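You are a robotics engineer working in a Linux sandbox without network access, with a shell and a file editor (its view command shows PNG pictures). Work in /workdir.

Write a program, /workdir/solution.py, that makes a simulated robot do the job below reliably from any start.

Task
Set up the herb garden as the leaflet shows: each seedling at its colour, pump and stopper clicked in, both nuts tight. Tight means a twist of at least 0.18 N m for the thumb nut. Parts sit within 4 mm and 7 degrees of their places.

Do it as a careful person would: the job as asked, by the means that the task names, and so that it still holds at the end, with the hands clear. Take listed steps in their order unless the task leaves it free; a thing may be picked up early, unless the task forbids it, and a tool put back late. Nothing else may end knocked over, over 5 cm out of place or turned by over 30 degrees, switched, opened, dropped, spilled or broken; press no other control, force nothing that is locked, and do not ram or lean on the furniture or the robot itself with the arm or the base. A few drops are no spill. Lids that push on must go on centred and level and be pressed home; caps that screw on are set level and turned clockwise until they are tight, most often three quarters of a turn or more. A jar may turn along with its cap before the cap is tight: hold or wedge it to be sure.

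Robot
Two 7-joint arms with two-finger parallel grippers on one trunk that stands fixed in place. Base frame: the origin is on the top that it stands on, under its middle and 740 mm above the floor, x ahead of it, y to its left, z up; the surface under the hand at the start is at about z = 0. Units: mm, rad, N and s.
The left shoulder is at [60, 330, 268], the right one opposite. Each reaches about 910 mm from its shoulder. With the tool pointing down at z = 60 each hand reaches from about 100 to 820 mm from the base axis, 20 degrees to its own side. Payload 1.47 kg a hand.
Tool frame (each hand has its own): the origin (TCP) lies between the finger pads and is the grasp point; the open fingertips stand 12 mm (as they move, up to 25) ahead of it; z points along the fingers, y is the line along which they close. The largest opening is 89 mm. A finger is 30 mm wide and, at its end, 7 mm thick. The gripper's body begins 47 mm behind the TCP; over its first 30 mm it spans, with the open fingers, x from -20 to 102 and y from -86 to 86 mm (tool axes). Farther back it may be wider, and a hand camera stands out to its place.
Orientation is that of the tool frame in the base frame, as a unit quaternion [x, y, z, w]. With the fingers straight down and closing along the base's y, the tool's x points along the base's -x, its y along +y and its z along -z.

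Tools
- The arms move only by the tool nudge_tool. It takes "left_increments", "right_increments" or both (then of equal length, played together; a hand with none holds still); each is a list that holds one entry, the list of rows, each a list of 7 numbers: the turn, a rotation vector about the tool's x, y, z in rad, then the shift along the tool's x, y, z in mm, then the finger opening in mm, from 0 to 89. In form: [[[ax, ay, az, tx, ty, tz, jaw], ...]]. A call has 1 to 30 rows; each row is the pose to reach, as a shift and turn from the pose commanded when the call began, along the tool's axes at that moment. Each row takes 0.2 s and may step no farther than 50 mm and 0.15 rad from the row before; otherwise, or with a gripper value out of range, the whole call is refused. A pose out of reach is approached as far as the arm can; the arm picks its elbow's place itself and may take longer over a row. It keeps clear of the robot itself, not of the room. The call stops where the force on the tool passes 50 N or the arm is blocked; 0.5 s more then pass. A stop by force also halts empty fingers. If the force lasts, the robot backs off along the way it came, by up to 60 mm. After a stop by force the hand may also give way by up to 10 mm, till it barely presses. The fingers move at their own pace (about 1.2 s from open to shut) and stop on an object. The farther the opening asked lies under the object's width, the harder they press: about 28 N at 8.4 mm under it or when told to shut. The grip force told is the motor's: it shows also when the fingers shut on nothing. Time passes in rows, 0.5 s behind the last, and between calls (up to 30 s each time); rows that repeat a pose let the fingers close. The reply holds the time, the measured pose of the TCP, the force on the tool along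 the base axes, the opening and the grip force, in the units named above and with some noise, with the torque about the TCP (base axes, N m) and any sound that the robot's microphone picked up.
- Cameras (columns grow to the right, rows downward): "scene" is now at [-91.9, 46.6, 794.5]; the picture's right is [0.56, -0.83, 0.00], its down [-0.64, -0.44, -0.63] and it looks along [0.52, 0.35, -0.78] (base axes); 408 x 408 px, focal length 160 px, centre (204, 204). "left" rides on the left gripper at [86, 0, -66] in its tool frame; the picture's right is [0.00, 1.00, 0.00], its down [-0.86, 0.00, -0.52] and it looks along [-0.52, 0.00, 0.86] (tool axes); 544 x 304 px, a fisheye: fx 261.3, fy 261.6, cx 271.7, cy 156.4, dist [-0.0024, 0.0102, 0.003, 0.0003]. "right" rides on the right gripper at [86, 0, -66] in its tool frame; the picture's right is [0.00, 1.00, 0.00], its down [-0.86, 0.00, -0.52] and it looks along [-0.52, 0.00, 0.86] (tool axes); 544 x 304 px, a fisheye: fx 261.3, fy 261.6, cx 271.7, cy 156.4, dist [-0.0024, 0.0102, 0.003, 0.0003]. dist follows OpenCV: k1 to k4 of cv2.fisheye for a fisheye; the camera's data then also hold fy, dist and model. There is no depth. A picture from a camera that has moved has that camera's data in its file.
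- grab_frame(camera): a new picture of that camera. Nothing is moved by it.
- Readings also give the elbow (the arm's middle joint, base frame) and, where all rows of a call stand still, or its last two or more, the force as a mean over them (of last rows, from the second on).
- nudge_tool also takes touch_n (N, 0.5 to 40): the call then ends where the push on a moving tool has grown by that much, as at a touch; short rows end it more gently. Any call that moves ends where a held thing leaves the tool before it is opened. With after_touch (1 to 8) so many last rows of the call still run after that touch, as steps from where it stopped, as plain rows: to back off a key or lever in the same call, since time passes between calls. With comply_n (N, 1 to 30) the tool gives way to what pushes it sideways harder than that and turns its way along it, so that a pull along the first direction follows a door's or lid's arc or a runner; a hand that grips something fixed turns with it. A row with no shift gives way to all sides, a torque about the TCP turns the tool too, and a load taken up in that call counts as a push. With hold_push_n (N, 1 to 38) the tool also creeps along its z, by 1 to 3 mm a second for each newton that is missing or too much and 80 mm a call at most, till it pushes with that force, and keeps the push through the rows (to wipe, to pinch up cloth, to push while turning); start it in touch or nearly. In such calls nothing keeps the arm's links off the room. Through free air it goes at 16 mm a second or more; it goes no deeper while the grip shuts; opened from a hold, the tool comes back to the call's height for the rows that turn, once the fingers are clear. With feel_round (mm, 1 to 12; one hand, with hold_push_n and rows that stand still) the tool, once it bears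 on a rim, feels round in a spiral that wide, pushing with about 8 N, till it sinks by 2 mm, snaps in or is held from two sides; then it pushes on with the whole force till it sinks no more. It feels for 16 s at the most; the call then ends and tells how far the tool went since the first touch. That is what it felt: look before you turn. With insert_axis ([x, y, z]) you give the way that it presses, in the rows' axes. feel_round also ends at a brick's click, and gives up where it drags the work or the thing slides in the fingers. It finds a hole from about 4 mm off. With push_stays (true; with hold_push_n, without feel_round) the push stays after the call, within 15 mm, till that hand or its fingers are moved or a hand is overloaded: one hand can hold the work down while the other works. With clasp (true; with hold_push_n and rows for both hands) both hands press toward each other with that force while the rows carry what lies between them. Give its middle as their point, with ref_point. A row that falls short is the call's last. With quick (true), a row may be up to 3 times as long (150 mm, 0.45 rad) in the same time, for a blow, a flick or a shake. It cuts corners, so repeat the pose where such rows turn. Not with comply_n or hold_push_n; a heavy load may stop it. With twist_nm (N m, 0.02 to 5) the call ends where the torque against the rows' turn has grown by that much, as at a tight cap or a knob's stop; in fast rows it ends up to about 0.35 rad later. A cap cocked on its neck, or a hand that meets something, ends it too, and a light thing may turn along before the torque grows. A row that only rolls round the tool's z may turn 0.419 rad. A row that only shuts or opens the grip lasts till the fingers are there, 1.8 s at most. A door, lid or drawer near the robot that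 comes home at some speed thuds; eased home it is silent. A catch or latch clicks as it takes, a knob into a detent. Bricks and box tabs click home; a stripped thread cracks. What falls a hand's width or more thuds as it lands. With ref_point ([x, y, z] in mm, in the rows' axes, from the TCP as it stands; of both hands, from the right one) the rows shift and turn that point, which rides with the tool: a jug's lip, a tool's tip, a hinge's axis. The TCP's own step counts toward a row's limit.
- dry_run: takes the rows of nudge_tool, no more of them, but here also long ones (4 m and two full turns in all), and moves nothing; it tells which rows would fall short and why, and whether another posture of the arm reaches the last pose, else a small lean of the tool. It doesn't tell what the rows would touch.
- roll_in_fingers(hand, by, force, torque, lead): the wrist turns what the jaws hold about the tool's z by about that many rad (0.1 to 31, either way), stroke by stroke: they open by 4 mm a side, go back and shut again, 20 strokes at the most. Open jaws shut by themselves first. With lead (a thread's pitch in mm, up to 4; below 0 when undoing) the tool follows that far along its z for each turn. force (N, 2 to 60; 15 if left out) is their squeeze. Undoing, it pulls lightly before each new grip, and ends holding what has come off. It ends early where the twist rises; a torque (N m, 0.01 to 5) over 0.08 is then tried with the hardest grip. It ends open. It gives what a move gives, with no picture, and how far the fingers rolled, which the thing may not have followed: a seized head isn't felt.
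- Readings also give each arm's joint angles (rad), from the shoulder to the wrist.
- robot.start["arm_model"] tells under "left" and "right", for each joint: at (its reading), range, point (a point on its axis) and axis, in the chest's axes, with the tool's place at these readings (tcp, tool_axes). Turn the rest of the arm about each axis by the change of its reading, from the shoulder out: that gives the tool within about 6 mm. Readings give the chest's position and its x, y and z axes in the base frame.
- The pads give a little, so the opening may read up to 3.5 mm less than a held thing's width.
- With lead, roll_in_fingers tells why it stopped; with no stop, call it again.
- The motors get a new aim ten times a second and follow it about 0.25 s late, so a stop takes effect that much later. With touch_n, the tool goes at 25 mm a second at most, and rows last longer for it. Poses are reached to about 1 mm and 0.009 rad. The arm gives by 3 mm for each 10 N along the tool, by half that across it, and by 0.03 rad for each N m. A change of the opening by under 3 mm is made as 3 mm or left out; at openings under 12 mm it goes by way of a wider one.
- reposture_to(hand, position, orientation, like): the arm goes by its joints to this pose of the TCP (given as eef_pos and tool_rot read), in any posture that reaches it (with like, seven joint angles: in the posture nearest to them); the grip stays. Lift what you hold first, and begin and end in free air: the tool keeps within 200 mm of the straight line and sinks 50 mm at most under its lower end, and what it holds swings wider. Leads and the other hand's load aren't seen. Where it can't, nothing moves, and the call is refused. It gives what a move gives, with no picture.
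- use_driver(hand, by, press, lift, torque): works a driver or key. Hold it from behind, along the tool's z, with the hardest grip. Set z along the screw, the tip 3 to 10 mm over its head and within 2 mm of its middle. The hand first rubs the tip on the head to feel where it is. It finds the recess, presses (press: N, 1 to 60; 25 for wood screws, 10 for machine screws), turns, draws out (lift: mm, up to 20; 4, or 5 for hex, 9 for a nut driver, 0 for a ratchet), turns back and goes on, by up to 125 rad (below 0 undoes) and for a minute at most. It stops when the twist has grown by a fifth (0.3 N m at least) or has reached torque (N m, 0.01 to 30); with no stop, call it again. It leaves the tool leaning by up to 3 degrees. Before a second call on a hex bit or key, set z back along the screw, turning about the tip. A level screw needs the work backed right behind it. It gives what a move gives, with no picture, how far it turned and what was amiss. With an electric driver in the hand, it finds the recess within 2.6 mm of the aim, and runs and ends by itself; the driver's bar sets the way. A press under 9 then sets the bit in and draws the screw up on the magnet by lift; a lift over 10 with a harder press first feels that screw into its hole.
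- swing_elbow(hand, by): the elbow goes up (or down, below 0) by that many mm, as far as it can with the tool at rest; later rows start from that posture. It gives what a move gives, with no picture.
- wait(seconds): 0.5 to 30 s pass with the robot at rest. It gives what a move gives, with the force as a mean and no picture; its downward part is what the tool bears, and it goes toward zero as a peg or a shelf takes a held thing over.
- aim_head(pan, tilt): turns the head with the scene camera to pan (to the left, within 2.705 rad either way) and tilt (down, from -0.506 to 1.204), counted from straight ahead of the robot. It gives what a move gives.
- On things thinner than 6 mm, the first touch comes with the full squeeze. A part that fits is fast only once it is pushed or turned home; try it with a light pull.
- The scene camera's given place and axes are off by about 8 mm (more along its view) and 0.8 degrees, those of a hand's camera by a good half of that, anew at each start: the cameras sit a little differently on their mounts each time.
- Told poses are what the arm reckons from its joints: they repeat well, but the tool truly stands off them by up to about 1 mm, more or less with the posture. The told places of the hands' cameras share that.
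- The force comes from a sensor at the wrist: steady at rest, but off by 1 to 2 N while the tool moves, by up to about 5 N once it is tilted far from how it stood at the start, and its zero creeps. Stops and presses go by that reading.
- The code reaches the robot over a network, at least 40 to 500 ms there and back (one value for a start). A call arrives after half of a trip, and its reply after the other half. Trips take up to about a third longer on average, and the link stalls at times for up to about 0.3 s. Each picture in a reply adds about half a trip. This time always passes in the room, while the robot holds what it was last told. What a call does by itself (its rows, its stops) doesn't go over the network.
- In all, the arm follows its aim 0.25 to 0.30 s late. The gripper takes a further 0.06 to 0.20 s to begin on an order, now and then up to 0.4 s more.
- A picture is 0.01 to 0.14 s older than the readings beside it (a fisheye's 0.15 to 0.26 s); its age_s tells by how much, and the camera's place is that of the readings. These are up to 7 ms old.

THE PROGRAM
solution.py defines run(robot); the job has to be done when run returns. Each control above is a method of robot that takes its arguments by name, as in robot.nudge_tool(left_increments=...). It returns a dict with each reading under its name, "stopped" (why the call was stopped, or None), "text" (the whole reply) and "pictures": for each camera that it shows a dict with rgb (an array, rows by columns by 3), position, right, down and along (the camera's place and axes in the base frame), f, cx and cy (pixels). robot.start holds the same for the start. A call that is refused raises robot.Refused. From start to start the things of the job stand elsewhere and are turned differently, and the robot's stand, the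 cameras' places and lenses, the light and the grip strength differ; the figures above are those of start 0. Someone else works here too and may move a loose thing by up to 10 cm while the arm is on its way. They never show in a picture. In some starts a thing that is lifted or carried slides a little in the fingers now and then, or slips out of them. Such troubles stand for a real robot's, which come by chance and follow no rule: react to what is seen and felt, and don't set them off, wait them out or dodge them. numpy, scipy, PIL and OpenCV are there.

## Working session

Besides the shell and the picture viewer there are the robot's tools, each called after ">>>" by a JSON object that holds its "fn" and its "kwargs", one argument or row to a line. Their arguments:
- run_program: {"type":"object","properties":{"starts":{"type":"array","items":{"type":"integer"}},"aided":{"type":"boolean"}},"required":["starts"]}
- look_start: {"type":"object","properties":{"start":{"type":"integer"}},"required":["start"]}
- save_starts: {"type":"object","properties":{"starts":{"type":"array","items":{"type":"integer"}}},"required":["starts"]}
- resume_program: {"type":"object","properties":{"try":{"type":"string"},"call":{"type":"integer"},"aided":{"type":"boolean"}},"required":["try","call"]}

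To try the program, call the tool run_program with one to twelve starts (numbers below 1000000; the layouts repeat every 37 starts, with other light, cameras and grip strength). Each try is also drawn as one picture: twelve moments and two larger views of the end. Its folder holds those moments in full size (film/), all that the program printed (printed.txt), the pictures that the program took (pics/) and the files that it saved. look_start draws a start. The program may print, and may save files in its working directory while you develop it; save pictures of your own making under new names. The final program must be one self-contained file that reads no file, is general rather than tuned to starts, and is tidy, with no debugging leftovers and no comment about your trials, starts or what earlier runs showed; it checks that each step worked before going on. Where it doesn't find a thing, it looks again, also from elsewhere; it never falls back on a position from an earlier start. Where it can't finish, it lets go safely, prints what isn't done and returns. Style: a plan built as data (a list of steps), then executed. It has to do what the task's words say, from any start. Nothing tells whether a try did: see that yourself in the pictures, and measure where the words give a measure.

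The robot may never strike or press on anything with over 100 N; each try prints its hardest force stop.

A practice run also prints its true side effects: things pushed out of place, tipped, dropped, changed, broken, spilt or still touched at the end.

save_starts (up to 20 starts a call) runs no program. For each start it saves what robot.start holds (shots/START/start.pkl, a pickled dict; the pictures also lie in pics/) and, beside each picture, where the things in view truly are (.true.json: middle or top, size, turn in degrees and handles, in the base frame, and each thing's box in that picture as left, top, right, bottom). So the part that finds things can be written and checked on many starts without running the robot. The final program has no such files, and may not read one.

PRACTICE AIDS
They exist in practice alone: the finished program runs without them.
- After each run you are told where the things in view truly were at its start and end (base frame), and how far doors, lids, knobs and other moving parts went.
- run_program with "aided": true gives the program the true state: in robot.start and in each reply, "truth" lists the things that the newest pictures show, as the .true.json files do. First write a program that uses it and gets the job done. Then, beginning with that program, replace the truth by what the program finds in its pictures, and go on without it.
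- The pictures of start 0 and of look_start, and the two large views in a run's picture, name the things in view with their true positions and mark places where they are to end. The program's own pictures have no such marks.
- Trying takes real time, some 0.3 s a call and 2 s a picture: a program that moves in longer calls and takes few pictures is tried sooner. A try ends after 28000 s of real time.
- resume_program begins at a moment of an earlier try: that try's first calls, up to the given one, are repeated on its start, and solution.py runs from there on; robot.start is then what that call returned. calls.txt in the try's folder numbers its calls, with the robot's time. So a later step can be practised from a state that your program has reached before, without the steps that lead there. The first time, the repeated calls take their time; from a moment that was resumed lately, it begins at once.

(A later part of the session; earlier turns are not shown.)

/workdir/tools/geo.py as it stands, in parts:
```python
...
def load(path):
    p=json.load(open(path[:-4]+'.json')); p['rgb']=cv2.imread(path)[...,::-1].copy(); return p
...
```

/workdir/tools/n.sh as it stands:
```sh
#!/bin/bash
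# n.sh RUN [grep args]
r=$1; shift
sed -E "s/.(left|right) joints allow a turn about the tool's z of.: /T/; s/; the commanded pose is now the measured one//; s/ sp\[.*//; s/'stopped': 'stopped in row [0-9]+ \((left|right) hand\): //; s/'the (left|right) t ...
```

```bash
cd /workdir; tools/n.sh 027_start23 | sed -n '/STEP deck/,$p' | head -50; python3 - <<'E'
import pickle
log=pickle.load(open('runs/027_start23/log.pkl','rb'))
for i in list(range(176,186))+list(range(206,214)):
    n,kw,r=log[i]
    print(i,n,r.get('time_s'),r.get('left_eef_pos'),r.get('left_tool_rot'),'F',r.get('left_contact_force'),'M',r.get('left_moment'),r.get('left_gripper_width'),r.get('left_grip_force'),r.get('stopped'),r.get('heard'))
E
```

```text
 152   321 STEP deck
 169   348 locate tank q0.85 n482 [0.4 -1.0 0.0][0.0 0.0 0.1] at [131.4 204.7 0.0] T[-0.4 -0.7 -0.0]t0
 169   348 pick deck left c4.6 pitch 20 at [287.1 490.0 12.2]
 175   357 locate deck q0.69 n545 [0.0 -0.2 0.9][0.1 0.1 -0.1] at [287.2 489.8 13.1] T[-1.1 0.2 -0.0]t5
 177   362 locate deck q0.71 n578 [-0.1 -0.0 0.2][0.1 0.1 -0.1] at [287.0 489.7 13.3] T[-1.1 0.3 -0.3]t5
 180   368 gripped left p[320.1 539.8 59.2] F[-0.2 -0.1 0.3] M[-0.06 0.02 -0.03] w12.1 g27.8 off[-0.6 -0.0 0.3] 
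 183   375 TROUBLE stopped (left hand): the held thing left the tool
 193   387 locate deck q0.55 n1216 [-27.5 4.9 7.0][16.0 8.5 -3.9] at [103.9 209.8 67.0] T[-0.5 0.6 0.6]t19
 200   396 locate tank q0.83 n280 [1.3 -1.4 0.0][0.0 0.0 -0.2] at [132.7 203.3 0.0] T[-0.7 -0.3 -0.0]t0
 200   396 pick deck left c6.6 pitch 30 at [103.9 209.8 67.0]
 204   401 locate deck q0.57 n497 [0.7 0.3 0.7][0.7 0.1 -0.1] at [104.8 209.9 67.6] T[-1.4 0.6 0.0]t19
 204   401 locate basket q0.98 n41 [-0.3 -0.5 0.0] at [167.2 61.7 0.0] T[-0.2 0.3 0.5]t0
 206   405 locate deck q0.55 n612 [-0.7 -0.5 -0.5][-0.2 0.1 -0.0] at [103.9 209.7 67.1] T[-0.5 0.8 0.5]t19
 209   412 gripped left p[173.3 234.3 110.3] F[-0.3 1.7 1.0] M[0.08 0.03 0.00] w12.1 g27.5 off[-0.5 0.7 0.4] 
 212   418 TROUBLE stopped in row 8 (left hand): the held thing left the tool
 226   436 locate deck q0.21 n1180 [31.9 -12.1 54.9][-0.8 -3.5 1.7] at [135.7 195.8 54.9] T[114.0 -145.0 -61.9]t169
 273   519 locate deck q0.33 n1341 [0.2 2.3 1.3][0.9 -8.9 -179.2] at [250.0 49.4 11.4] T[-0.9 0.4 -18.4]t169
 301   572 locate deck q0.33 n1352 [0.3 2.0 0.9][0.1 -6.5 -179.4] at [250.2 49.3 11.5] T[-1.0 0.5 -18.5]t169
 329   625 locate deck q0.33 n1344 [0.1 1.8 1.6][0.5 -8.0 -179.2] at [250.1 49.6 12.0] T[-1.0 0.4 -19.0]t169
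 335   634 locate tank q0.78 n408 [0.3 -3.0 0.0][0.0 0.0 -0.8] at [133.0 200.3 0.0] T[-0.0 -0.3 -0.0]t0
 335   634 pick deck left c6.3 pitch 30 at [249.8 51.0 10.1]
 339   639 locate deck q0.45 n377 [22.6 -1.2 -0.1][1.4 0.3 0.1] at [227.6 46.5 9.9] T[22.0 2.2 -16.6]t169
 339   639 locate stopper q0.88 n53 [0.6 0.8 0.0][0.0 0.0 4.7] at [273.2 -22.7 0.0]
 339   639 locate basket q0.94 n73 [-0.6 -0.1 0.0] at [414.5 -97.3 0.0] T[0.5 0.3 0.5]t0
 339   639 locate basket q0.86 n95 [-0.6 0.5 0.0] at [258.5 -134.3 0.0] T[-0.5 0.3 0.5]t0
 339   639 locate nut q0.85 n49 [-0.9 0.1 0.0] at [471.0 -37.5 0.0] T[1.0 0.5 0.5]t0
 342   643 locate deck q0.50 n490 [0.3 -0.2 0.4][-0.1 -0.0 -0.0] at [227.2 46.7 10.2] T[22.3 2.0 -17.0]t169
 345   649 gripped left p[199.9 6.9 60.5] F[0.5 -0.2 0.0] M[0.02 0.07 0.01] w1.1 g0.0 off[0.2 0.8 -0.1] 
 347   653 TROUBLE the deck is not where it was
 356   665 locate deck q0.35 n1238 [-0.4 0.9 -0.2][-0.0 -0.1 0.2] at [227.8 45.9 10.2] T[21.7 2.8 -17.0]t169
 380   706 locate deck q0.32 n1387 [0.0 1.7 -0.5][-0.3 -16.5 -179.1] at [249.5 50.7 10.0] T[-0.2 -0.3 -17.0]t169
 414   768 locate deck q0.33 n1346 [0.2 2.6 -0.3][1.3 -13.1 -178.9] at [249.9 49.5 11.2] T[-0.8 0.4 -18.1]t169
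 439   811 locate deck q0.31 n1414 [0.2 -0.2 -2.9][0.5 -7.0 -179.7] at [249.6 51.5 10.0] T[-0.1 -2.5 -16.8]t169
 445   820 locate tank q0.81 n401 [0.2 0.1 0.0] at [133.2 200.4 0.0] T[-0.2 -0.4 -0.0]t0
 445   820 pick deck left c7.1 pitch 40 at [249.7 52.0 12.8]
 449   826 locate deck q0.46 n351 [22.7 -1.0 -2.6][-3.2 -0.3 0.1] at [227.6 46.6 9.9] T[21.9 2.1 -16.7]t169
 449   826 locate stopper q0.87 n57 [0.1 0.1 0.0][0.0 0.0 0.4] at [273.1 -22.7 0.0]
 449   826 locate basket q0.95 n75 [-0.7 0.2 0.0] at [413.8 -97.1 0.0] T[1.2 0.1 0.5]t0
 449   826 locate basket q0.87 n51 [-0.5 0.4 0.0] at [258.0 -133.8 0.0] T[0.0 -0.2 0.5]t0
 449   826 locate nut q0.82 n51 [-1.1 -0.4 0.0] at [469.9 -38.0 0.0] T[2.1 1.0 0.5]t0
 452   830 locate deck q0.50 n497 [0.5 0.1 0.4][-0.0 0.1 -0.1] at [227.2 46.5 10.3] T[22.4 2.2 -17.1]t169
 455   836 gripped left p[199.4 5.8 60.7] F[0.3 0.0 0.2] M[-0.01 0.06 -0.01] w0.9 g0.0 off[-0.2 -0.0 0.0] 
 457   840 TROUBLE the deck is not where it was
 466   852 locate deck q0.35 n1246 [-0.6 0.7 -0.2][0.4 -0.1 0.2] at [227.9 45.9 10.3] T[21.7 2.7 -17.0]t169
 492   897 locate deck q0.31 n1287 [-1.1 0.0 -1.4][2.0 -3.8 -179.3] at [250.1 51.0 9.3] T[-0.9 -1.7 -16.2]t169
 526   959 locate deck q0.32 n1350 [0.1 3.1 -0.5][0.8 -11.2 -179.1] at [250.2 49.0 11.2] T[-0.9 0.7 -18.1]t169
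 551  1001 locate deck q0.32 n1420 [0.1 -0.7 -2.7][0.4 -5.0 -179.9] at [249.5 52.0 10.1] T[0.1 -3.3 -16.8]t169
 557  1009 locate tank q0.81 n396 [-0.1 -0.2 0.0] at [133.0 200.2 0.0] T[-0.0 -0.2 -0.0]t0
 557  1009 pick deck left c7.1 pitch 40 at [249.5 52.0 12.8]
 561  1016 locate deck q0.48 n351 [22.2 -1.4 -3.3][-3.4 -0.1 -0.1] at [227.9 46.9 9.3] T[21.7 1.8 -16.1]t169
176 nudge_tool 361.8 [320.1, 540.3, 100.2] [0.986, 0.1, -0.131, 0.019] F [0.1, 0.2, -0.2] M [-0.02, 0.01, -0.01] 27.3 0.1 None None
177 grab_frame None None None F None M None None None None None
178 nudge_tool 363.6 [321.2, 540.2, 100.7] [0.986, 0.101, -0.131, 0.022] F [0.0, 0.3, 0.1] M [-0.05, -0.01, 0.0] 27.3 0.1 None None
179 nudge_tool 366.5 [320.2, 539.8, 59.2] [0.986, 0.102, -0.131, 0.022] F [0.0, -0.2, -0.1] M [0.03, 0.01, -0.02] 27.3 0.0 None None
180 nudge_tool 367.9 [320.1, 539.8, 59.2] [0.986, 0.101, -0.131, 0.022] F [-0.2, -0.1, 0.3] M [-0.06, 0.02, -0.03] 12.1 27.8 None None
181 nudge_tool 370.4 [320.2, 539.8, 101.0] [0.986, 0.102, -0.132, 0.021] F [0.2, 0.0, -1.9] M [0.07, -0.02, -0.02] 12.1 28.1 None None
182 nudge_tool 373.1 [320.7, 539.0, 422.6] [0.986, 0.102, -0.132, 0.021] F [-0.1, 0.0, -1.7] M [0.07, -0.07, -0.02] 12.1 28.3 None None
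183 reposture_to 375.3 [180.0, 246.5, 415.9] [0.986, -0.003, -0.167, -0.006] F [0.0, -0.1, 0.0] M [0.02, 0.0, -0.02] 0.9 0.1 stopped (left hand): the held thing left the tool; the commanded pose is now the measured one thud
184 nudge_tool 376.7 [180.1, 246.6, 416.4] [0.986, -0.003, -0.167, -0.005] F [0.0, -0.1, -0.2] M [0.01, 0.01, -0.01] 27.5 0.0 None None
185 reposture_to 378.5 [205.6, 231.5, 291.8] [0.985, 0.174, 0.0, -0.002] F [0.0, 0.1, -0.2] M [0.0, 0.0, -0.01] 27.5 0.1 None None
206 grab_frame None None None F None M None None None None None
207 nudge_tool 407.3 [174.5, 233.3, 151.6] [0.934, -0.002, -0.326, -0.149] F [0.1, -0.3, -0.1] M [0.03, 0.02, -0.03] 27.5 0.1 None None
208 nudge_tool 410.1 [173.3, 233.9, 110.1] [0.934, 0.0, -0.326, -0.149] F [0.2, -0.2, -0.5] M [0.02, 0.06, -0.01] 27.5 0.1 None None
209 nudge_tool 411.6 [173.3, 234.3, 110.3] [0.933, 0.004, -0.327, -0.148] F [-0.3, 1.7, 1.0] M [0.08, 0.03, 0.0] 12.1 27.5 None None
210 nudge_tool 413.6 [173.1, 234.3, 119.1] [0.933, 0.004, -0.325, -0.151] F [0.0, 2.2, -3.0] M [0.26, -0.05, -0.05] 12.1 27.2 None None
211 nudge_tool 415.8 [173.5, 234.1, 152.8] [0.934, 0.003, -0.325, -0.148] F [0.3, -0.4, -1.8] M [0.08, -0.08, -0.04] 12.1 28.0 None None
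212 nudge_tool 418.0 [173.5, 233.8, 429.0] [0.934, 0.002, -0.325, -0.147] F [0.1, -0.3, -0.1] M [0.03, 0.01, -0.04] 1.5 0.0 stopped in row 8 (left hand): the held thing left the tool; the commanded pose is now the measured one None
213 nudge_tool 419.5 [173.5, 233.8, 428.6] [0.934, 0.002, -0.326, -0.147] F [0.2, -0.6, -0.5] M [0.08, 0.05, -0.07] 27.5 0.2 None None
```

View /workdir/runs/027_start23/film.png

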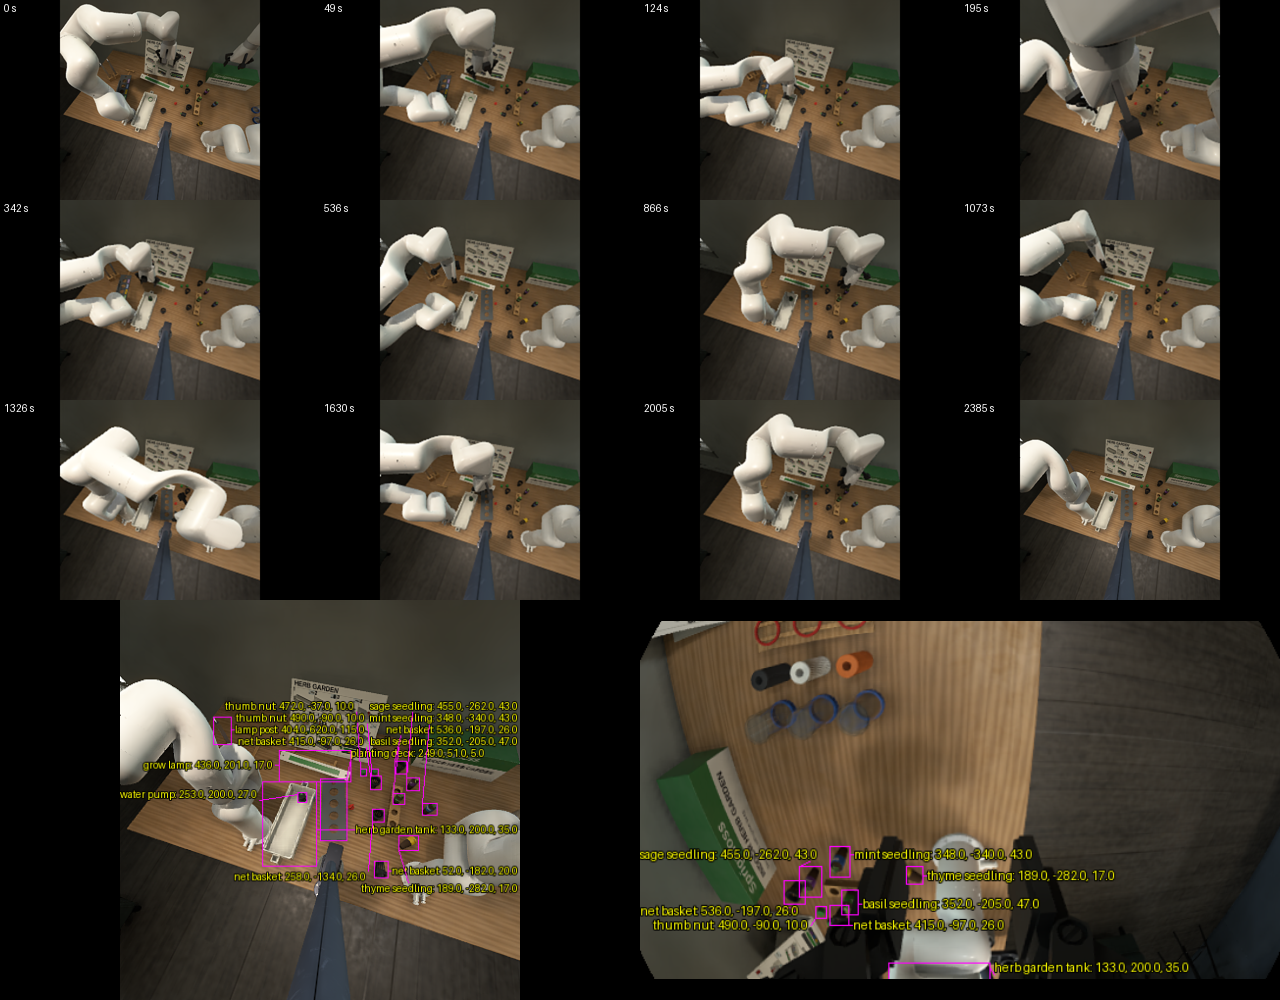

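```bash
cd /workdir; for r in $(ls runs | awk '$0>"019"'); do [ -f runs/$r/notes.txt ] || continue; a=$(grep -m1 "pick deck" runs/$r/notes.txt | awk '{print $5,$6,$7,$8}'); b=$(grep "load deck" runs/$r/notes.txt | head -2 | tail -1 | cut -c17-130); echo "$r $a | $b"; done; python3 - <<'E'
import pickle,glob
import numpy as np
# carry heights while holding
for f in sorted(glob.glob('/workdir/runs/02[4-7]*/log.pkl')):
    log=pickle.load(open(f,'rb')); st={}; out=[]; cur={'left':None,'right':None}
    for n,kw,r in log:
        st.update({k:v for k,v in r.items() if k!='pictures'})
        for s in cur:
            h=st[s+'_grip_force']>5
            if h:
                if cur[s] is None: cur[s]=[st[s+'_gripper_width'],st['time_s'],0]
                cur[s][2]=max(cur[s][2],st[s+'_eef_pos'][2])
            elif cur[s]: out.append(f'{cur[s][0]:.0f}:{cur[s][2]:.0f}'); cur[s]=None
    print(f.split('/')[-2],' '.join(out))
E
```

```text
019_start18  | 
020_start18  | 
021_start1  | 
021_start15 left c1.2 pitch 10 | deck q0.59 n583 [1.1 -0.6 1.6][0.0 -0.4 0.0] T[1.5 -1.3 0.8]t0
021_start18 left c5.4 pitch 30 | deck q0.49 n740 [-0.5 -0.2 1.0][0.0 0.1 -0.0] T[-1.7 -1.0 1.1]t0
021_start3 left c6.2 pitch 0 | deck q0.59 n539 [-3.1 -0.6 -7.3][0.0 6.9 -0.0] T[-1.9 -0.7 -7.9]t6
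021_start4  | 
021_start5 left c5.2 pitch 10 | deck q0.80 n538 [0.5 -0.6 1.1][-0.0 0.1 0.0] T[0.5 -1.7 0.2]t0
021_start6 left c4.3 pitch 10 | deck q0.71 n560 [0.2 -0.7 1.0][-0.0 0.1 0.0] T[1.3 -1.2 0.5]t0
021_start7  | 
022_start1  | 
022_start15 left c1.2 pitch 10 | deck q0.59 n587 [1.6 -0.6 1.5][0.0 -0.4 0.0] T[1.2 -1.5 0.6]t1
022_start18 left c5.3 pitch 40 | deck q0.48 n644 [-1.5 -0.3 0.8][-0.0 0.3 0.0] T[-1.5 -1.2 -0.1]t0
022_start4  | 
022_start6 left c4.0 pitch 10 | deck q0.69 n575 [-0.5 -0.8 -3.5][-0.0 3.4 -0.0] T[0.8 -1.3 -3.1]t3
022_start7 left c3.7 pitch 30 | deck q0.54 n649 [-0.9 -0.2 1.7][0.0 0.4 0.0] T[-1.5 -0.8 0.8]t0
023_start15  | 
023_start18  | 
023_start4  | 
023_start7  | 
024_start11 left c1.3 pitch 0 | deck q0.79 n565 [0.1 -0.3 0.9][0.0 -0.2 0.0] T[0.1 -1.1 1.1]t1
024_start12 left c1.3 pitch 10 | deck q0.69 n554 [-1.4 -0.2 1.8][-0.0 0.4 0.0] T[-1.3 -1.9 0.6]t0
024_start13 left c1.2 pitch 10 | deck q0.68 n640 [0.3 -0.4 1.1][0.0 0.4 0.0] T[-0.5 -0.9 -0.2]t0
024_start14 left c1.2 pitch 0 | deck q0.74 n581 [-0.8 -0.2 0.2][-0.0 0.2 -0.0] T[-0.6 -1.5 -0.8]t0
024_start8  | 
024_start9  | 
025_start1  | 
025_start12 left c1.3 pitch 10 | deck q0.63 n555 [-1.7 0.3 1.9][-0.0 0.1 0.0] T[-0.5 -1.4 0.7]t0
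025_start4  | 
025_start6 left c4.0 pitch 10 | deck q0.68 n566 [0.6 -0.8 1.1][0.0 0.2 0.0] T[0.8 -1.5 0.9]t0
025_start8 left c1.5 pitch 10 | deck q0.72 n607 [0.6 -0.6 -0.3][0.0 0.2 -0.0] T[0.8 -0.8 0.1]t0
025_start9 left c1.9 pitch 10 | deck q0.73 n622 [0.1 -0.4 0.7][-0.0 0.1 -0.0] T[-0.7 -0.8 -0.5]t0
026_start0 left c1.2 pitch 10 | deck q0.63 n642 [0.7 -0.5 1.1][-0.0 0.0 -0.0] T[0.4 -1.7 0.4]t1
026_start10 left c5.5 pitch 20 | deck q0.26 n545 [2.3 0.5 -7.7][-0.0 -4.9 0.0] T[0.9 0.7 -10.3]t6
026_start16  | 
026_start17 left c2.0 pitch 0 | deck q0.65 n558 [1.2 -0.0 2.1][-0.0 -0.0 -0.0] T[0.9 -1.6 1.5]t1
026_start19 left c1.1 pitch 10 | deck q0.64 n672 [0.5 -0.6 1.5][-0.0 -0.0 -0.0] T[0.5 -1.7 0.2]t0
026_start2 left c1.3 pitch 10 | deck q0.64 n567 [0.2 -0.4 1.3][0.0 0.3 -0.0] T[0.2 -2.0 0.8]t0
027_start16 left c3.1 pitch 10 | deck q0.75 n559 [0.1 -0.8 -1.0][-0.7 0.1 0.0] T[-0.1 -1.2 -0.1]t1
027_start20 left c1.3 pitch 10 | deck q0.82 n586 [-0.3 -1.6 0.3][-0.1 -0.2 -0.0] T[0.5 -1.7 0.2]t0
027_start21  | 
027_start22 left c0.7 pitch 0 | deck q0.64 n592 [0.0 -0.3 -0.2][0.5 0.3 0.0] T[-1.5 -0.8 -0.1]t0
027_start23 left c4.6 pitch 20 | 
027_start24 left c3.6 pitch 20 | deck q0.70 n533 [-0.3 -1.1 -6.0][0.5 0.8 -0.0] T[0.7 -1.3 -4.2]t1
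024_start11 34:375 34:180 12:182 0:40 8:158 48:264 47:249 48:229 47:179 32:263 32:237 32:199 32:201 16:281 16:340 46:559 28:315 28:315
024_start12 34:179 12:165 8:158 48:178 48:186 47:239 48:233 32:214 32:204 32:200 32:200 16:281 16:327 46:350 28:332 28:315
024_start13 34:121 34:166 34:172 34:180 12:168 8:160 48:177 48:178 48:188 48:180 32:201 32:223 32:228 32:232 16:284 16:390 46:330 27:315 28:315
024_start14 34:126 34:181 12:196 8:158 48:176 47:178 48:177 48:179 32:222 32:225 32:230 32:225 16:313 16:397 46:331 28:315 28:315
024_start8 
024_start9 
025_start1 34:116 48:179
025_start12 34:179 12:166 8:158 46:178 48:186 47:246 48:233 32:214 32:203 32:204 32:200 32:199 16:281 16:327 16:286 16:334 46:351 28:332 28:315 28:329 27:123 28:316
025_start4 34:163
025_start6 34:132 33:180 12:166 8:195 0:195 48:180 25:121 22:41 12:44 13:44 25:176 22:40 48:187 28:176
025_start8 34:231 34:179 12:170 8:158 47:232 47:219 46:178 47:175 32:264
025_start9 34:127 33:165 34:125 34:236 12:165 8:159 48:266 48:251 48:226 48:178 47:191 48:178 32:182 32:214 32:205 32:232 32:216 32:288 32:204 16:302 16:376 47:284 28:315 28:313 28:127 27:316 28:315 27:315 28:315
026_start0 34:175 34:178 12:204 0:42 47:182 8:133 8:160 48:189 48:178 47:180 47:223 32:204 32:202 32:200 32:199 16:368 16:282 46:284 28:314 27:314
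026_start10 34:183 12:232 12:175 8:160 46:176 48:177 48:269 47:185 32:246 32:268 32:203 32:238 16:328 16:280 47:282 28:315 28:315
026_start16 
026_start17 34:119 34:273 34:182 12:159 8:159 48:277 48:178 48:204 47:182 32:203 32:225 32:202 32:202 16:280 16:387 46:292 28:315 27:315
026_start19 34:173 34:179 12:165 8:155 46:268 48:178 48:223 47:231 32:223 32:203 32:225 32:223 16:281 16:328 46:282 28:315 28:314
026_start2 34:179 12:161 8:158 48:187 47:224 48:177 48:208 32:206 32:252 32:200 32:202 16:284 16:329 46:329 27:315 27:315
027_start16 34:125 34:168 34:179 12:191 8:158 47:250 48:178 47:179 48:180 32:230 32:225 32:246 32:234 16:344 16:343 46:284 28:315 28:314
027_start20 34:179 12:161 8:158 48:256 48:179 48:242 48:218 32:264 32:202 32:199 32:200 16:284 16:328 46:514 28:314 27:346
027_start21 34:121 46:182
027_start22 34:124 34:127 34:179 12:172 8:159 48:182 47:178 48:178 48:180 32:143 32:174 32:222 32:204 32:200 32:202 16:315 16:308 46:284 27:314 28:314
027_start23 34:124 34:179 12:423 12:153
027_start24 34:124 34:171 34:181 12:191 8:160 48:172 48:209 48:179 47:179 32:202 32:226 32:330 32:236 16:296 16:365 46:293 28:315 27:314
```

```bash
cd /workdir; cat src/d_finding.py
```

```text
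# ---------------------------------------------------------------- finding things

BY_THE_WALL = {"leaflet": 225, "carton": 100}
SMALL = 50


def white_balance(picture, before=None):
    """Gains that give the wooden table its nominal tone.

    The table is the warmest large area of a picture, or the area that the gains before would suit.
    """
    colours = cv2.blur(picture["rgb"].astype(np.float32), (3, 3)).reshape(-1, 3)
    colours = colours[colours[:, 1] > 25]
    warmth = np.log((colours[:, 0] + 1) / (colours[:, 2] + 1))
    mode = np.percentile(warmth, 92) if before is None else np.log(before[2] / before[0] * WOOD[0] / WOOD[2])
    for _ in range(4):
        wood = np.abs(warmth - mode) < 0.15
        if wood.sum() < 3000:
            return np.ones(3) if before is None else before
        mode = np.median(warmth[wood])
    return WOOD / np.median(colours[wood], 0)


def find_mount(picture, tool, gains):
    """A fit whose pose is the shift of a hand's camera from its told place, going by the open fingers in a picture."""
    view = View(picture, gains=gains)
    rough = sweep(OPEN_FINGERS, tool, [view], np.array([10, 10, 20, 0, 0, 0]), about=view.told)
    fit = fit_model(OPEN_FINGERS, rough, [view], np.array([4, 4, 6, 0, 0, 0]), (5, 3, 2, 2), about=view.told)
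    fit.pose = inverse(view.told) @ tool @ inverse(fit.pose) @ view.told
    return fit


def level_grid(frame, xs, ys, cell):
    xs, ys = np.meshgrid(np.arange(*xs, cell), np.arange(*ys, cell), indexing="ij")
    return carry(frame, np.stack([xs, ys, np.zeros(xs.shape)], -1))


def find_wall(views):
    """The frame of the table's far edge, where the wall stands: x points into the wall."""
    grid = level_grid(np.eye(4), (-900, 1400), (-1400, 1400), 10.0)
    wooden = np.zeros(grid.shape[:2], bool)
    for view in views:
        pixels = view.project(grid)
        colours = view.sample(pixels, cv2.blur(view.rgb, (3, 3)))
        alike = (norm(hues(colours) - hues(WOOD)) < 0.11) & (colours[..., 1] > 40)
        wooden |= ndimage.binary_opening(alike & view.holds(pixels), iterations=2)
    patches, _ = ndimage.label(ndimage.binary_dilation(wooden, iterations=12))
    points = grid[wooden & (patches == np.argmax(np.bincount(patches[wooden])))][::3]
    yaws = np.arange(-70, 70, 0.5) * DEG
    near, far = np.percentile(points[:, :2] @ [np.cos(yaws), np.sin(yaws)], [0.3, 99.7], axis=0)
    best = np.argmin(far - near)
    return spin(z=yaws[best]) @ shift(x=far[best])


class Chart:
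    """What several views together say about a level grid of places."""

    def __init__(self, views, frame, xs, ys, cell):
        self.views, self.frame, self.cell = views, frame, cell
        self.grid = level_grid(frame, xs, ys, cell)
        self.claimed = [np.zeros(view.tones.shape, bool) for view in views]
        self.layers, self.findings = {}, {}

    def claim(self, pieces, pose, tones):
        """Takes the pixels that a known thing explains out of the evidence."""
        for view, claimed in zip(self.views, self.claimed):
            covered = cv2.dilate(np.uint8(view.silhouette(pieces, pose)), np.ones((7, 7))) > 0
            for tone in tones:
                claimed |= covered & view.showing(tone)
        self.findings.clear()

    def layer(self, height):
        """For each view: the pixel numbers of the places at a height, the weights of their votes and how slanting the sight is."""
        if height not in self.layers:
            points, self.layers[height] = self.grid + height * UP, []
            for view in self.views:
                pixels, rays = view.project(points), points - origin(view.pose)
                where = np.int32(np.ravel_multi_index(view.indices(pixels), view.tones.shape))
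                weight = np.minimum(450 / norm(rays), 2) ** 3 * view.holds(pixels, 1) * (view.tones.take(where) >= 0)
                self.layers[height].append((where, np.float16(weight), np.float16(1 - unit(rays)[..., 2] ** 2)))
        return self.layers[height]

    def evidence(self, tone, height, band=False):
        """From 1 where the views agree on a tone at a height to -1 where they see the table. A band shows only from the side."""
        if (tone, height, band) not in self.findings:
            votes, total = 0, 0.05
            for view, claimed, (pixels, weight, slant) in zip(self.views, self.claimed, self.layer(height)):
                alike = cv2.dilate(np.uint8(view.showing(tone) & ~claimed), cv2.getStructuringElement(cv2.MORPH_ELLIPSE, (5, 5)))
                vote = np.where(alike, np.float32(1), -np.float32(view.showing("wood"))).take(pixels)
                weight = np.float32(weight) * (np.minimum(3 * slant, 1) if band else 1)
                votes, total = votes + weight * vote, total + weight * (0.25 + 0.75 * np.abs(vote))
            self.findings[tone, height, band] = votes / total
        return self.findings[tone, height, band]

    def bare_spots(self):
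        """Places on a coarse grid, as rows of x, y and the radius of bare table round them."""
        votes = sum(weight * (view.showing("wood").take(pixels) - 0.6) for view, (pixels, weight, _) in zip(self.views, self.layer(0)))
        radius = ndimage.distance_transform_edt(np.pad(ndimage.binary_closing(votes > 0.02), 1))[1:-1, 1:-1] * self.cell
        return np.dstack([self.grid[..., :2], radius])[::8, ::8].reshape(-1, 3)

    def stencil(self, corners, size, margin=0.0):
        stencil = np.zeros((size, size), np.uint8)
        outline = cv2.convexHull(np.int32((corners[:, 1::-1] / self.cell + size // 2) * 16))
        cv2.fillConvexPoly(stencil, outline, 255, shift=4)
        if margin:
            cv2.polylines(stencil, [outline], True, 255, round(2 * margin / self.cell), shift=4)
        return stencil.astype(np.float32)

    def scores(self, pieces):
        """How well the pieces would explain the views with their origin at each place."""
        def mean(evidence, stencil):
            return cv2.filter2D(evidence, -1, stencil / stencil.sum(), borderType=cv2.BORDER_CONSTANT)

        corners = np.vstack([piece.corners for piece in pieces])
        size = 2 * int((norm(corners[:, :2]).max() + 30) / self.cell) + 1
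        marks = []
        for piece in pieces:
            low, high = piece.corners[:, 2].min(), piece.corners[:, 2].max()
            if piece.tone not in (None, "shade", "soil", "mirror") and high - low < 55:
                stencil, band = self.stencil(piece.corners, size), piece.band and piece.normals[-1, 2] > 0.9
                marks.append((min(np.count_nonzero(stencil) * self.cell ** 2, 1200) ** 0.5,
                              self.evidence(piece.tone, 6 * round(max((low + high) / 2, high - 12) / 6), band), stencil))
        inside = sum(weight * np.log(np.maximum(mean(evidence, stencil), 0) + 0.01) for weight, evidence, stencil in marks)
        rim = self.stencil(corners, size, 26) - self.stencil(corners, size, 12)
        return np.exp(inside / sum(mark[0] for mark in marks)) * ((1 - mean(marks[0][1], rim)) / 2) ** 3

    def peaks(self, kind, yaws=None):
        """Likely poses of a kind of part, each with its score."""
        rest, yaws = raised(kind.rest, kind.support), kind.headings(min(12 / kind.reach, 0.4)) if yaws is None else yaws
        scores = np.array([self.scores([piece.placed(spin(z=yaw) @ rest) for piece in kind.model]) for yaw in yaws])
        best, turns = scores.max(0), heading(self.frame) + yaws[scores.argmax(0)]
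        tops = (best == ndimage.maximum_filter(best, int(max(kind.reach, 30) / self.cell))) & (best > 0.04)
        return [(score, standing(point, yaw) @ rest) for score, point, yaw in zip(best[tops], self.grid[tops], turns[tops])]


def measure(thing, views, slack, others=(), calibrate=None, turned=False):
    """Fits a resting thing to the views, starting up to slack mm off and, if turned, at any heading."""
    kind, middle = thing.kind, thing.middle
    askew = thing.askew and len(views) > 1
    rise, tilt = (slack, 0.25) if askew else kind.play if thing.base is None else (0, 0)
    yaws = kind.headings(np.pi / 6 if kind.reach < SMALL else np.pi)
    twist = min(slack / kind.reach, 0.3) if kind.facets else 0
    freedom, about = np.array([slack, slack, rise, tilt, tilt, twist]), standing(middle)
    pixels = max(views[0].focal[0] * slack / min(norm(middle - origin(view.pose)) for view in views), 3)
    fits = []
    for yaw in yaws if turned else [0]:
        start = standing(middle, yaw) @ shift(*-middle) @ thing.pose
        starts = [(start, [*np.geomspace(pixels, 2, 2 + int(2 * np.log(pixels))), 2])]
        if calibrate is None and len(views) < 4:
            starts.append((sweep(kind.model, start, views, freedom * (1, 1, *[askew] * 3, 1), others, about), (3, 2, 2)))
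        fits += [fit_model(kind.model, pose, views, freedom, spans, others, standing(carry(pose, (0, 0, kind.height / 2))), calibrate)
                 for pose, spans in starts]
    for fit in fits:
        bare = np.concatenate([view.bareness(kind.model, fit.pose) for view in views])
        fit.quality *= np.clip((0.85 - bare.sum() / max(len(bare), 1)) / 0.3, 0, 1)
    doubt = 0.15 if len(views) == 1 else 0
    return max(fits, key=lambda fit: fit.quality * fit.count ** 0.3 * (1 - doubt * (fit.pose[:3, 2] @ thing.pose[:3, 2] < 0.8)))


def measure_held(kind, pose, pads, view, others):
    """Fits a held part twice: as it was gripped, and as it may have sagged and swung about the level frame pads since."""
    steady = fit_model(kind.model, pose, [view], np.array([1, 0.5, 0, 0, 0.01, 0]), (3, 2, 2), others, pads)
    reach = np.array([4, 1, 7, 0.08 * (kind.reach > SMALL), min(0.3, 20 / kind.reach), 0])
    slid = []
    for share in (1, 0.7):
        pose = sweep(kind.model, slid[0].pose if slid else raised(pose, -5), [view], reach * share, others, pads)
        slid.append(fit_model(kind.model, pose, [view], reach / 3, (4, 3, 2, 2), others, pads))
    return steady, max(slid, key=lambda fit: fit.quality)


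def right_way_round(nut, view):
    """A nut's pose, turned end for end if the end that a view shows has its threaded hole where it should not, or lacks it."""
    facing = unit(origin(view.pose) - nut.middle) @ nut.pose[:3, 2]
    end = nut.pose @ shift(z=NUT_TOP * (facing > 0))
    rings = np.array([cone(radius, (0, 1)).corners[:16] for radius in (1, 2.5, 7.5)])
    greens = view.sample(view.project(carry(end, rings)))[..., 1]
    hole = np.percentile(greens[:2], 20) < 0.65 * np.percentile(greens[2], 25)
    return nut.pose @ shift(z=NUT_TOP) @ spin(y=np.pi) if abs(facing) > 0.35 and hole == (facing > 0) else nut.pose


def search(chart, things, robot, trust, spilt):
    """Gives poses to the things that have none, as far as the chart shows them, and returns their scores.

    Nothing is looked for in the robot's solids; trust weighs the places that are left.
    Only the pump may be lying on its side, unless things have been spilt.
    """
    taken, scores = list(robot), {}

    def claim(thing):
        kind = thing.kind
        chart.claim(kind.hull + kind.model, thing.pose, {piece.tone for piece in kind.model if piece.tone})
        lowered = raised(thing.pose, -carry(thing.pose, kind.corners)[:, 2].min())
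        taken.extend(piece.placed(lowered) for piece in kind.hull)

    def possible(guess):
        if guess.name in BY_THE_WALL:
            return abs(carry(inverse(chart.frame), origin(guess.pose))[0] + BY_THE_WALL[guess.name]) < 70
        return all(solid.distance(guess.middle * (1, 1, 0) + UP) > 8 for solid in taken)

    @functools.cache
    def fitted(guess):
        return measure(guess, chart.views, 25 if guess.name in BY_THE_WALL else 12 if guess.kind.reach > SMALL else 6)

    chart.claim(robot, np.eye(4), ["white"])
    for thing in things:
        if thing.pose is not None:
            claim(thing)
    for name, kinds in ATTITUDES.items():
        missing = [thing for thing in things if thing.name == name and thing.pose is None]
        if not missing:
            continue
        yaws = np.arange(-12, 13, 2) * DEG if name in BY_THE_WALL else None
        guesses = {Thing(name, pose): score for kind in kinds if kind.tilt == 0 or kind.facets and (spilt or name == "pump")
                   for score, pose in chart.peaks(kind, yaws) if score > 0.06 or name in BY_THE_WALL}
        hopes = {guess: score * trust(guess.middle) for guess, score in guesses.items()}
        for thing in missing:
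            rivals = list(itertools.islice(filter(possible, sorted(hopes, key=hopes.get, reverse=True)), 4))
            if rivals:
                best = max((guess for guess in rivals if hopes[guess] > 0.4 * hopes[rivals[0]]),
                           key=lambda guess: hopes[guess] * (fitted(guess).quality + 0.1))
                thing.pose, scores[thing] = fitted(best).pose, guesses[best]
                claim(thing)
    return scores
```

```bash
cd /workdir; cat src/c_vision.py; cat dev/chaos.py
```

```text
# ---------------------------------------------------------------- pictures

def hues(colours):
    """Two coordinates of colour that do not change with brightness."""
    logs = np.log(np.asarray(colours, np.float32) + 4)
    return np.stack([logs[..., 0] - logs[..., 1], logs[..., 2] - logs[..., 1]], -1)


def features(colours):
    colours = np.asarray(colours, np.float32)
    return np.concatenate([hues(colours), 0.25 * np.log(colours[..., 1:2] + 4)], -1)


class View:
    """A picture with its camera's pose. Colours are scaled so that the table has its nominal tone."""

    def __init__(self, picture, tool=None, opening=None, mount=None, gains=1.0):
        axes = np.array([picture["right"], picture["down"], picture["along"]]).T
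        self.told = pose_of(picture["position"], Rotation.from_matrix(axes).as_matrix())
        self.mount = np.zeros(6) if mount is None else mount
        self.focal = np.array([picture["f"], picture.get("fy", picture["f"])])
        self.centre = np.array([picture["cx"], picture["cy"]])
        self.dist = np.array(picture["dist"]) if picture.get("model") == "fisheye" else None
        self.rgb = picture["rgb"].astype(np.float32) * np.float32(gains)
        self.size = np.array(self.rgb.shape[1::-1])
        self.tool = tool
        self.screens = [] if tool is None else [(finger_pieces(opening), tool)]

    @property
    def pose(self):
        return displaced(self.told, self.mount)

    def project(self, points, pose=None):
        local = carry(inverse(self.pose if pose is None else pose), points)
        if self.dist is None:
            scale = 1 / np.maximum(local[..., 2], 1e-3)
        else:
            radius = np.maximum(np.hypot(local[..., 0], local[..., 1]), 1e-9)
            angle = np.arctan2(radius, local[..., 2])
            scale = angle * np.polyval([*self.dist[::-1], 1], angle * angle) / radius
        return self.centre + self.focal * local[..., :2] * scale[..., None]

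    def rays(self, pixels):
        flat = (np.asarray(pixels, float) - self.centre) / self.focal
        radius = np.maximum(norm(flat), 1e-9)
        angle = np.arctan(radius) if self.dist is None else radius
        for _ in range(0 if self.dist is None else 5):
            angle = radius / np.polyval([*self.dist[::-1], 1], angle * angle)
        local = np.concatenate([flat * (np.sin(angle) / radius)[..., None], np.cos(angle)[..., None]], -1)
        return local @ self.pose[:3, :3].T

    def onto(self, pixels, height):
        """Where the rays through pixels meet a level plane."""
        rays, eye = self.rays(pixels), origin(self.pose)
        return eye + rays * ((height - eye[2]) / np.minimum(rays[..., 2], -1e-3))[..., None]

    def holds(self, pixels, border=3):
        inside = np.all((pixels > border) & (pixels < self.size - 1 - border), -1)
        return inside if self.dist is None else inside & (norm(pixels - self.centre) < 272 - border)

    def indices(self, pixels):
        """The rows and columns nearest to pixels."""
        return tuple(np.moveaxis(np.clip(pixels + 0.5, 0, self.size - 1).astype(int), -1, 0)[::-1])

    def sample(self, pixels, image=None):
        image = self.rgb if image is None else image
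        flat = np.float32(pixels).reshape(-1, 2)
        padded = np.zeros((-(-len(flat) // 1024) * 1024 or 1024, 2), np.float32)
        padded[:len(flat)] = flat
        values = cv2.remap(image, padded.reshape(-1, 1024, 2), None, cv2.INTER_LINEAR)
        return values.reshape(len(padded), -1)[:len(flat)].reshape(np.shape(pixels)[:-1] + image.shape[2:])

    def blurred(self):
        return cv2.GaussianBlur(self.rgb, (0, 0), 1.0)

    def tones(self):
        """For each pixel the index of its tone in SHADES, or -1 where it shows nothing of the room."""
        samples = features([shade for shades in SHADES.values() for shade in shades])
        owners = np.repeat(np.arange(len(SHADES)), [len(shades) for shades in SHADES.values()])
        likeness = features(cv2.GaussianBlur(self.rgb, (0, 0), 0.7)) @ samples.T - 0.5 * np.sum(samples ** 2, 1)
        tones = owners[likeness.argmax(-1)].astype(np.int16)
        tones[~self.holds(np.indices(self.size).T, 0)] = -1
        for pieces, place in self.screens:
            tones[self.silhouette(pieces, place)] = -1
        return tones

    def showing(self, tone):
        return np.isin(self.tones, [list(SHADES).index(look) for look in LOOKS.get(tone, [tone])])

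    def silhouette(self, pieces, pose):
        mask = np.zeros(self.rgb.shape[:2], np.uint8)
        for piece in pieces:
            points = carry(pose, np.linspace(piece.starts, piece.ends, 5).reshape(-1, 3))
            points = points[carry(inverse(self.pose), points)[:, 2] > 10]
            if len(points):
                cv2.fillConvexPoly(mask, cv2.convexHull(np.int32(self.project(points) + 0.5)), 1)
        return mask > 0

    def bareness(self, pieces, pose):
        """For each pixel that a model would fill: whether it shows the bare table instead."""
        filled = self.silhouette([piece for piece in pieces if piece.drawn and piece.tone != "mirror"], pose)
        return self.showing("wood")[filled & (self.tones >= 0)]


def first_hits(pieces, eye, rays):
    """For each line eye + t * ray: the least t at which it meets the model, and the piece met."""
    nearest, which = np.full(len(rays), np.inf), np.full(len(rays), -1)
    holes = []
    for index, piece in reversed(list(enumerate(pieces))):
        enter, leave = piece.crossing(eye, rays)
        if piece.hollow:
            holes.append((enter, leave))
            continue
        for hole_enter, hole_leave in holes:
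            enter = np.where((hole_enter <= enter + 1e-6) & (enter < hole_leave), hole_leave, enter)
        met = (enter < leave - 1e-6) & (leave > 0) & (enter < nearest)
        nearest[met], which[met], holes = enter[met], index, []
    return nearest, which


@functools.cache
def contrast(inside, outside):
    """How an edge between two tones shows: colour weights, then a mark for each tone that can only be its inside.

    The weights answer to the inside tone but hardly to shadows on the outside one. A mirror or a crease has none.
    """
    if "mirror" in (inside, outside) or inside == outside:
        return np.zeros(len(SHADES) + 4)
    own = [tone in LOOKS.get(inside, [inside]) and tone not in LOOKS.get(outside, [outside]) for tone in SHADES]
    inside, outside = np.array(TONES[inside], float), np.array(TONES[outside], float)
    hue = inside - unit(outside) * (inside @ unit(outside))
    return np.r_[unit(hue if norm(hue) > 20 else hue + 0.15 * (inside - outside)), own, 0]


@dataclass
class Edges:
    """Points on a model's visible outlines (model frame), their directions and contrasts."""
    points: np.ndarray
    runs: np.ndarray
    contrasts: np.ndarray

    def seen(self, view, poses):
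        """The points' pixels and the outlines' outward normals in the picture, for one pose or a list of them."""
        turns, shifts = np.swapaxes(poses[..., :3, :3], -1, -2), poses[..., None, :3, 3]
        pixels = view.project(self.points @ turns + shifts)
        run = unit(view.project((self.points + self.runs * 0.5) @ turns + shifts) - pixels)
        return pixels, np.stack([-run[..., 1], run[..., 0]], -1)

    def steps(self, view, pixels, normals, inside, outside):
        """The steps in colour across pixels (rows of one for each point) and how strongly they speak for the edges."""
        step, weights = inside - outside, self.contrasts[:, :3]
        drop = np.where(weights.any(1), np.sum(step * weights, -1), 0.6 * norm(step) - 3)
        beyond = view.tones[view.indices(pixels + 2.5 * normals)]
        within = self.contrasts[:, 3:][np.arange(len(weights)), beyond]
        return drop, drop * (1 - 0.9 * within) / (0.6 * np.sqrt((inside + outside).mean(-1) / 2 + 20))


def visible_edges(pieces, pose, view, others=(), spacing=2.5):
    """The outlines of a model that a view shows against another tone. others holds (pieces, pose) of things around."""
    eye = carry(inverse(pose), origin(view.pose))
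    found = []
    for index, piece in enumerate(pieces):
        if piece.drawn:
            step = max(norm(piece.corners.mean(0) - eye) / view.focal[0] * spacing, np.ptp(piece.corners, axis=0).max() / 70)
            points, runs = piece.outline(eye, step)
            found.append((points, runs, np.full(len(points), index)))
    points, runs, owner = (np.concatenate(column) for column in zip(*found))
    keep = view.holds(view.project(carry(pose, points)), 5)
    points, runs, owner = points[keep], runs[keep], owner[keep]
    rays = points - eye
    outward = unit(np.cross(rays, runs)) * norm(rays)[:, None] / view.focal[0]
    names = np.array([piece.tone for piece in pieces] + ["wood"], object)
    depth, outside = first_hits(pieces, eye, rays + outward * 1.2)
    inside = first_hits(pieces, eye, rays - outward * 0.5)[1]
    keep, behind = (depth > 0.97) & (inside >= 0) & (names[inside] == names[owner]), names[outside]
    for other, place in [*view.screens, *others]:
        if other is not pieces:
            local = inverse(place) @ pose
            for side in (-2, 2):
                reach, met = first_hits(other, carry(local, eye), (rays + outward * side) @ local[:3, :3].T)
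                keep &= reach > 0.985
            nearer = reach < depth
            depth[nearer], behind[nearer] = reach[nearer], [other[index].tone for index in met[nearer]]
    keep &= np.array([tone is not None and (tone != names[k] or pieces[k].crisp) for tone, k in zip(behind, owner)], bool)
    contrasts = [contrast(own, tone) for own, tone in zip(names[owner[keep]], behind[keep])]
    return Edges(points[keep], runs[keep], np.reshape(contrasts, (-1, len(SHADES) + 4)))


def trust_in(strength):
    return 1 - 1 / (1 + np.maximum(strength, 0) ** 2)


def find_edges(view, edges, pose, span):
    """Searches across each predicted edge: the pixel found, its normal and how much to trust it."""
    pixels, normals = edges.seen(view, pose)
    steps = np.arange(-span - 1.5, span + 1.6, 0.5)
    sideways = np.stack([normals[:, 1], -normals[:, 0]], -1)
    line = pixels + steps[:, None, None] * normals
    colours = sum(view.sample(line + sideways * k) for k in (-1, 0, 1)) / 3
    colours = ndimage.gaussian_filter1d(colours, 1.0, axis=0, mode="nearest")
    drop, strength = edges.steps(view, line[2:-2], normals, colours[:-4], colours[4:])
    before, middle, after, steps = drop[:-2], drop[1:-1], drop[2:], steps[3:-3]
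    peaks = np.where((middle >= before) & (middle > after), strength[1:-1], 0)
    best = np.argmax(peaks * np.exp(-0.5 * (steps[:, None] / span) ** 2), 0), np.arange(len(pixels))
    a, b, c = before[best], middle[best], after[best]
    offset = steps[best[0]] + np.clip(0.25 * (a - c) / np.minimum(a - 2 * b + c, -1e-6), -0.25, 0.25)
    return pixels + offset[:, None] * normals, normals, trust_in(peaks[best])


def sweep(pieces, pose, views, reach, others=(), about=None):
    """The pose with the strongest edges among many that lie within reach along and about the axes of about."""
    about = pose if about is None else about
    steps = (2 * (np.arange(1500)[:, None] * np.sqrt([2, 3, 5, 7, 11, 13]) + 0.5) % 2 - 1) * reach
    outlines = [(view, visible_edges(pieces, pose, view, others, 5.0)) for view in views]
    for _ in range(2):
        moves = np.tile(np.eye(4), (len(steps), 1, 1))
        moves[:, :3, 3], moves[:, :3, :3] = steps[:, :3], Rotation.from_rotvec(steps[:, 3:]).as_matrix()
        poses, scores = about @ moves @ inverse(about) @ pose, np.zeros(len(steps))
        for view, edges in outlines:
            if len(edges.points):
                pixels, normals = edges.seen(view, poses)
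                sides = (view.sample(pixels + normals * k, view.blurred) for k in (-1.5, 1.5))
                scores += trust_in(0.6 * edges.steps(view, pixels, normals, *sides)[1]).sum(1)
        order = np.argsort(-scores)
        steps = (steps[order[:6], None] + 0.15 * steps[:100]).reshape(-1, 6)
    return poses[order[0]]


@dataclass
class Fit:
    pose: np.ndarray
    quality: float
    count: int
    spread: np.ndarray


def fit_model(pieces, pose, views, freedom, spans=(6, 4, 2.5, 2), others=(), about=None, calibrate=None):
    """Moves a model till its outlines lie on the pictures' edges, searching the spans in pixels in turn.

    freedom is how far it may be off along and about the axes of the frame about (0: not at all).
    With calibrate, likewise for the camera, the views' common mount is corrected too.
    """
    prior = np.concatenate([freedom, np.zeros(6) if calibrate is None else calibrate])
    free = np.flatnonzero(prior)
    state = np.concatenate([np.zeros(6), views[0].mount])
    about = pose if about is None else about
    offset = inverse(about) @ pose
    for span in spans:
        pose = displaced(about, state) @ offset
        matches = []
        for view in views:
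            edges = visible_edges(pieces, pose, view, others)
            if len(edges.points):
                matches.append((view, edges.points, *find_edges(view, edges, pose, span)))
        if sum(len(match[1]) for match in matches) < 8:
            return Fit(pose, 0.0, 0, np.array(freedom, float))
        trust = np.concatenate([match[4] for match in matches])

        def misses(values):
            moved = displaced(about, values) @ offset
            return np.concatenate([
                np.sum((view.project(carry(moved, points), None if calibrate is None else displaced(view.told, values[6:]))
                        - found) * normals, 1) for view, points, found, normals, _ in matches])

        miss = misses(state)
        slopes = np.stack([(misses(state + np.eye(12)[k] * prior[k] * 0.01) - miss) * 100 for k in free], 1)
        step = np.zeros(len(free))
        for width in np.geomspace(span, max(span / 4, 0.6), 6):
            weight = trust / (1 + ((miss + slopes @ step) / width) ** 2) ** 2
            information = slopes.T @ (slopes * weight[:, None]) + np.eye(len(free))
            step = -np.linalg.solve(information, slopes.T @ (weight * miss) + state[free] / prior[free])
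        state[free] += step * prior[free]
        miss = miss + slopes @ step
        if calibrate is not None:
            views[0].mount[:] = state[6:]
    spread = np.zeros(12)
    spread[free] = np.sqrt(np.diag(np.linalg.inv(information))) * prior[free]
    return Fit(displaced(about, state) @ offset, float(np.mean(trust * np.exp(-0.5 * miss ** 2))), len(miss), spread[:6])
import zlib
_rng=[None]; _left={}
_reposture=Hand.reposture
def _rep(self,pose,posture):
    _reposture(self,pose,posture)
    L=self.link
    if _rng[0] is None:
        _rng[0]=np.random.default_rng(zlib.crc32(str(L.robot.start['right_eef_pos']).encode())+SEED)
        _left.update({n:1 for n in _rng[0].choice(VICTIMS,DROPS,replace=False)})
    if self.load and _left.get(self.load.name) and _rng[0].random()<0.6:
        _left[self.load.name]-=1; o=self.opening
        self.opening=self.width+12; self.nudge([self.pose]*3); self.opening=o; self.nudge([self.pose]*8)
        note('CHAOS',self.load.name,origin(self.pose)); print('chaos',self.load.name,origin(self.pose).round())
        raise Trouble('the held thing left the tool')
Hand.reposture=_rep
VICTIMS=['pump','stopper','basket','basil','sage','post','nut']; DROPS=3; SEED=0
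```

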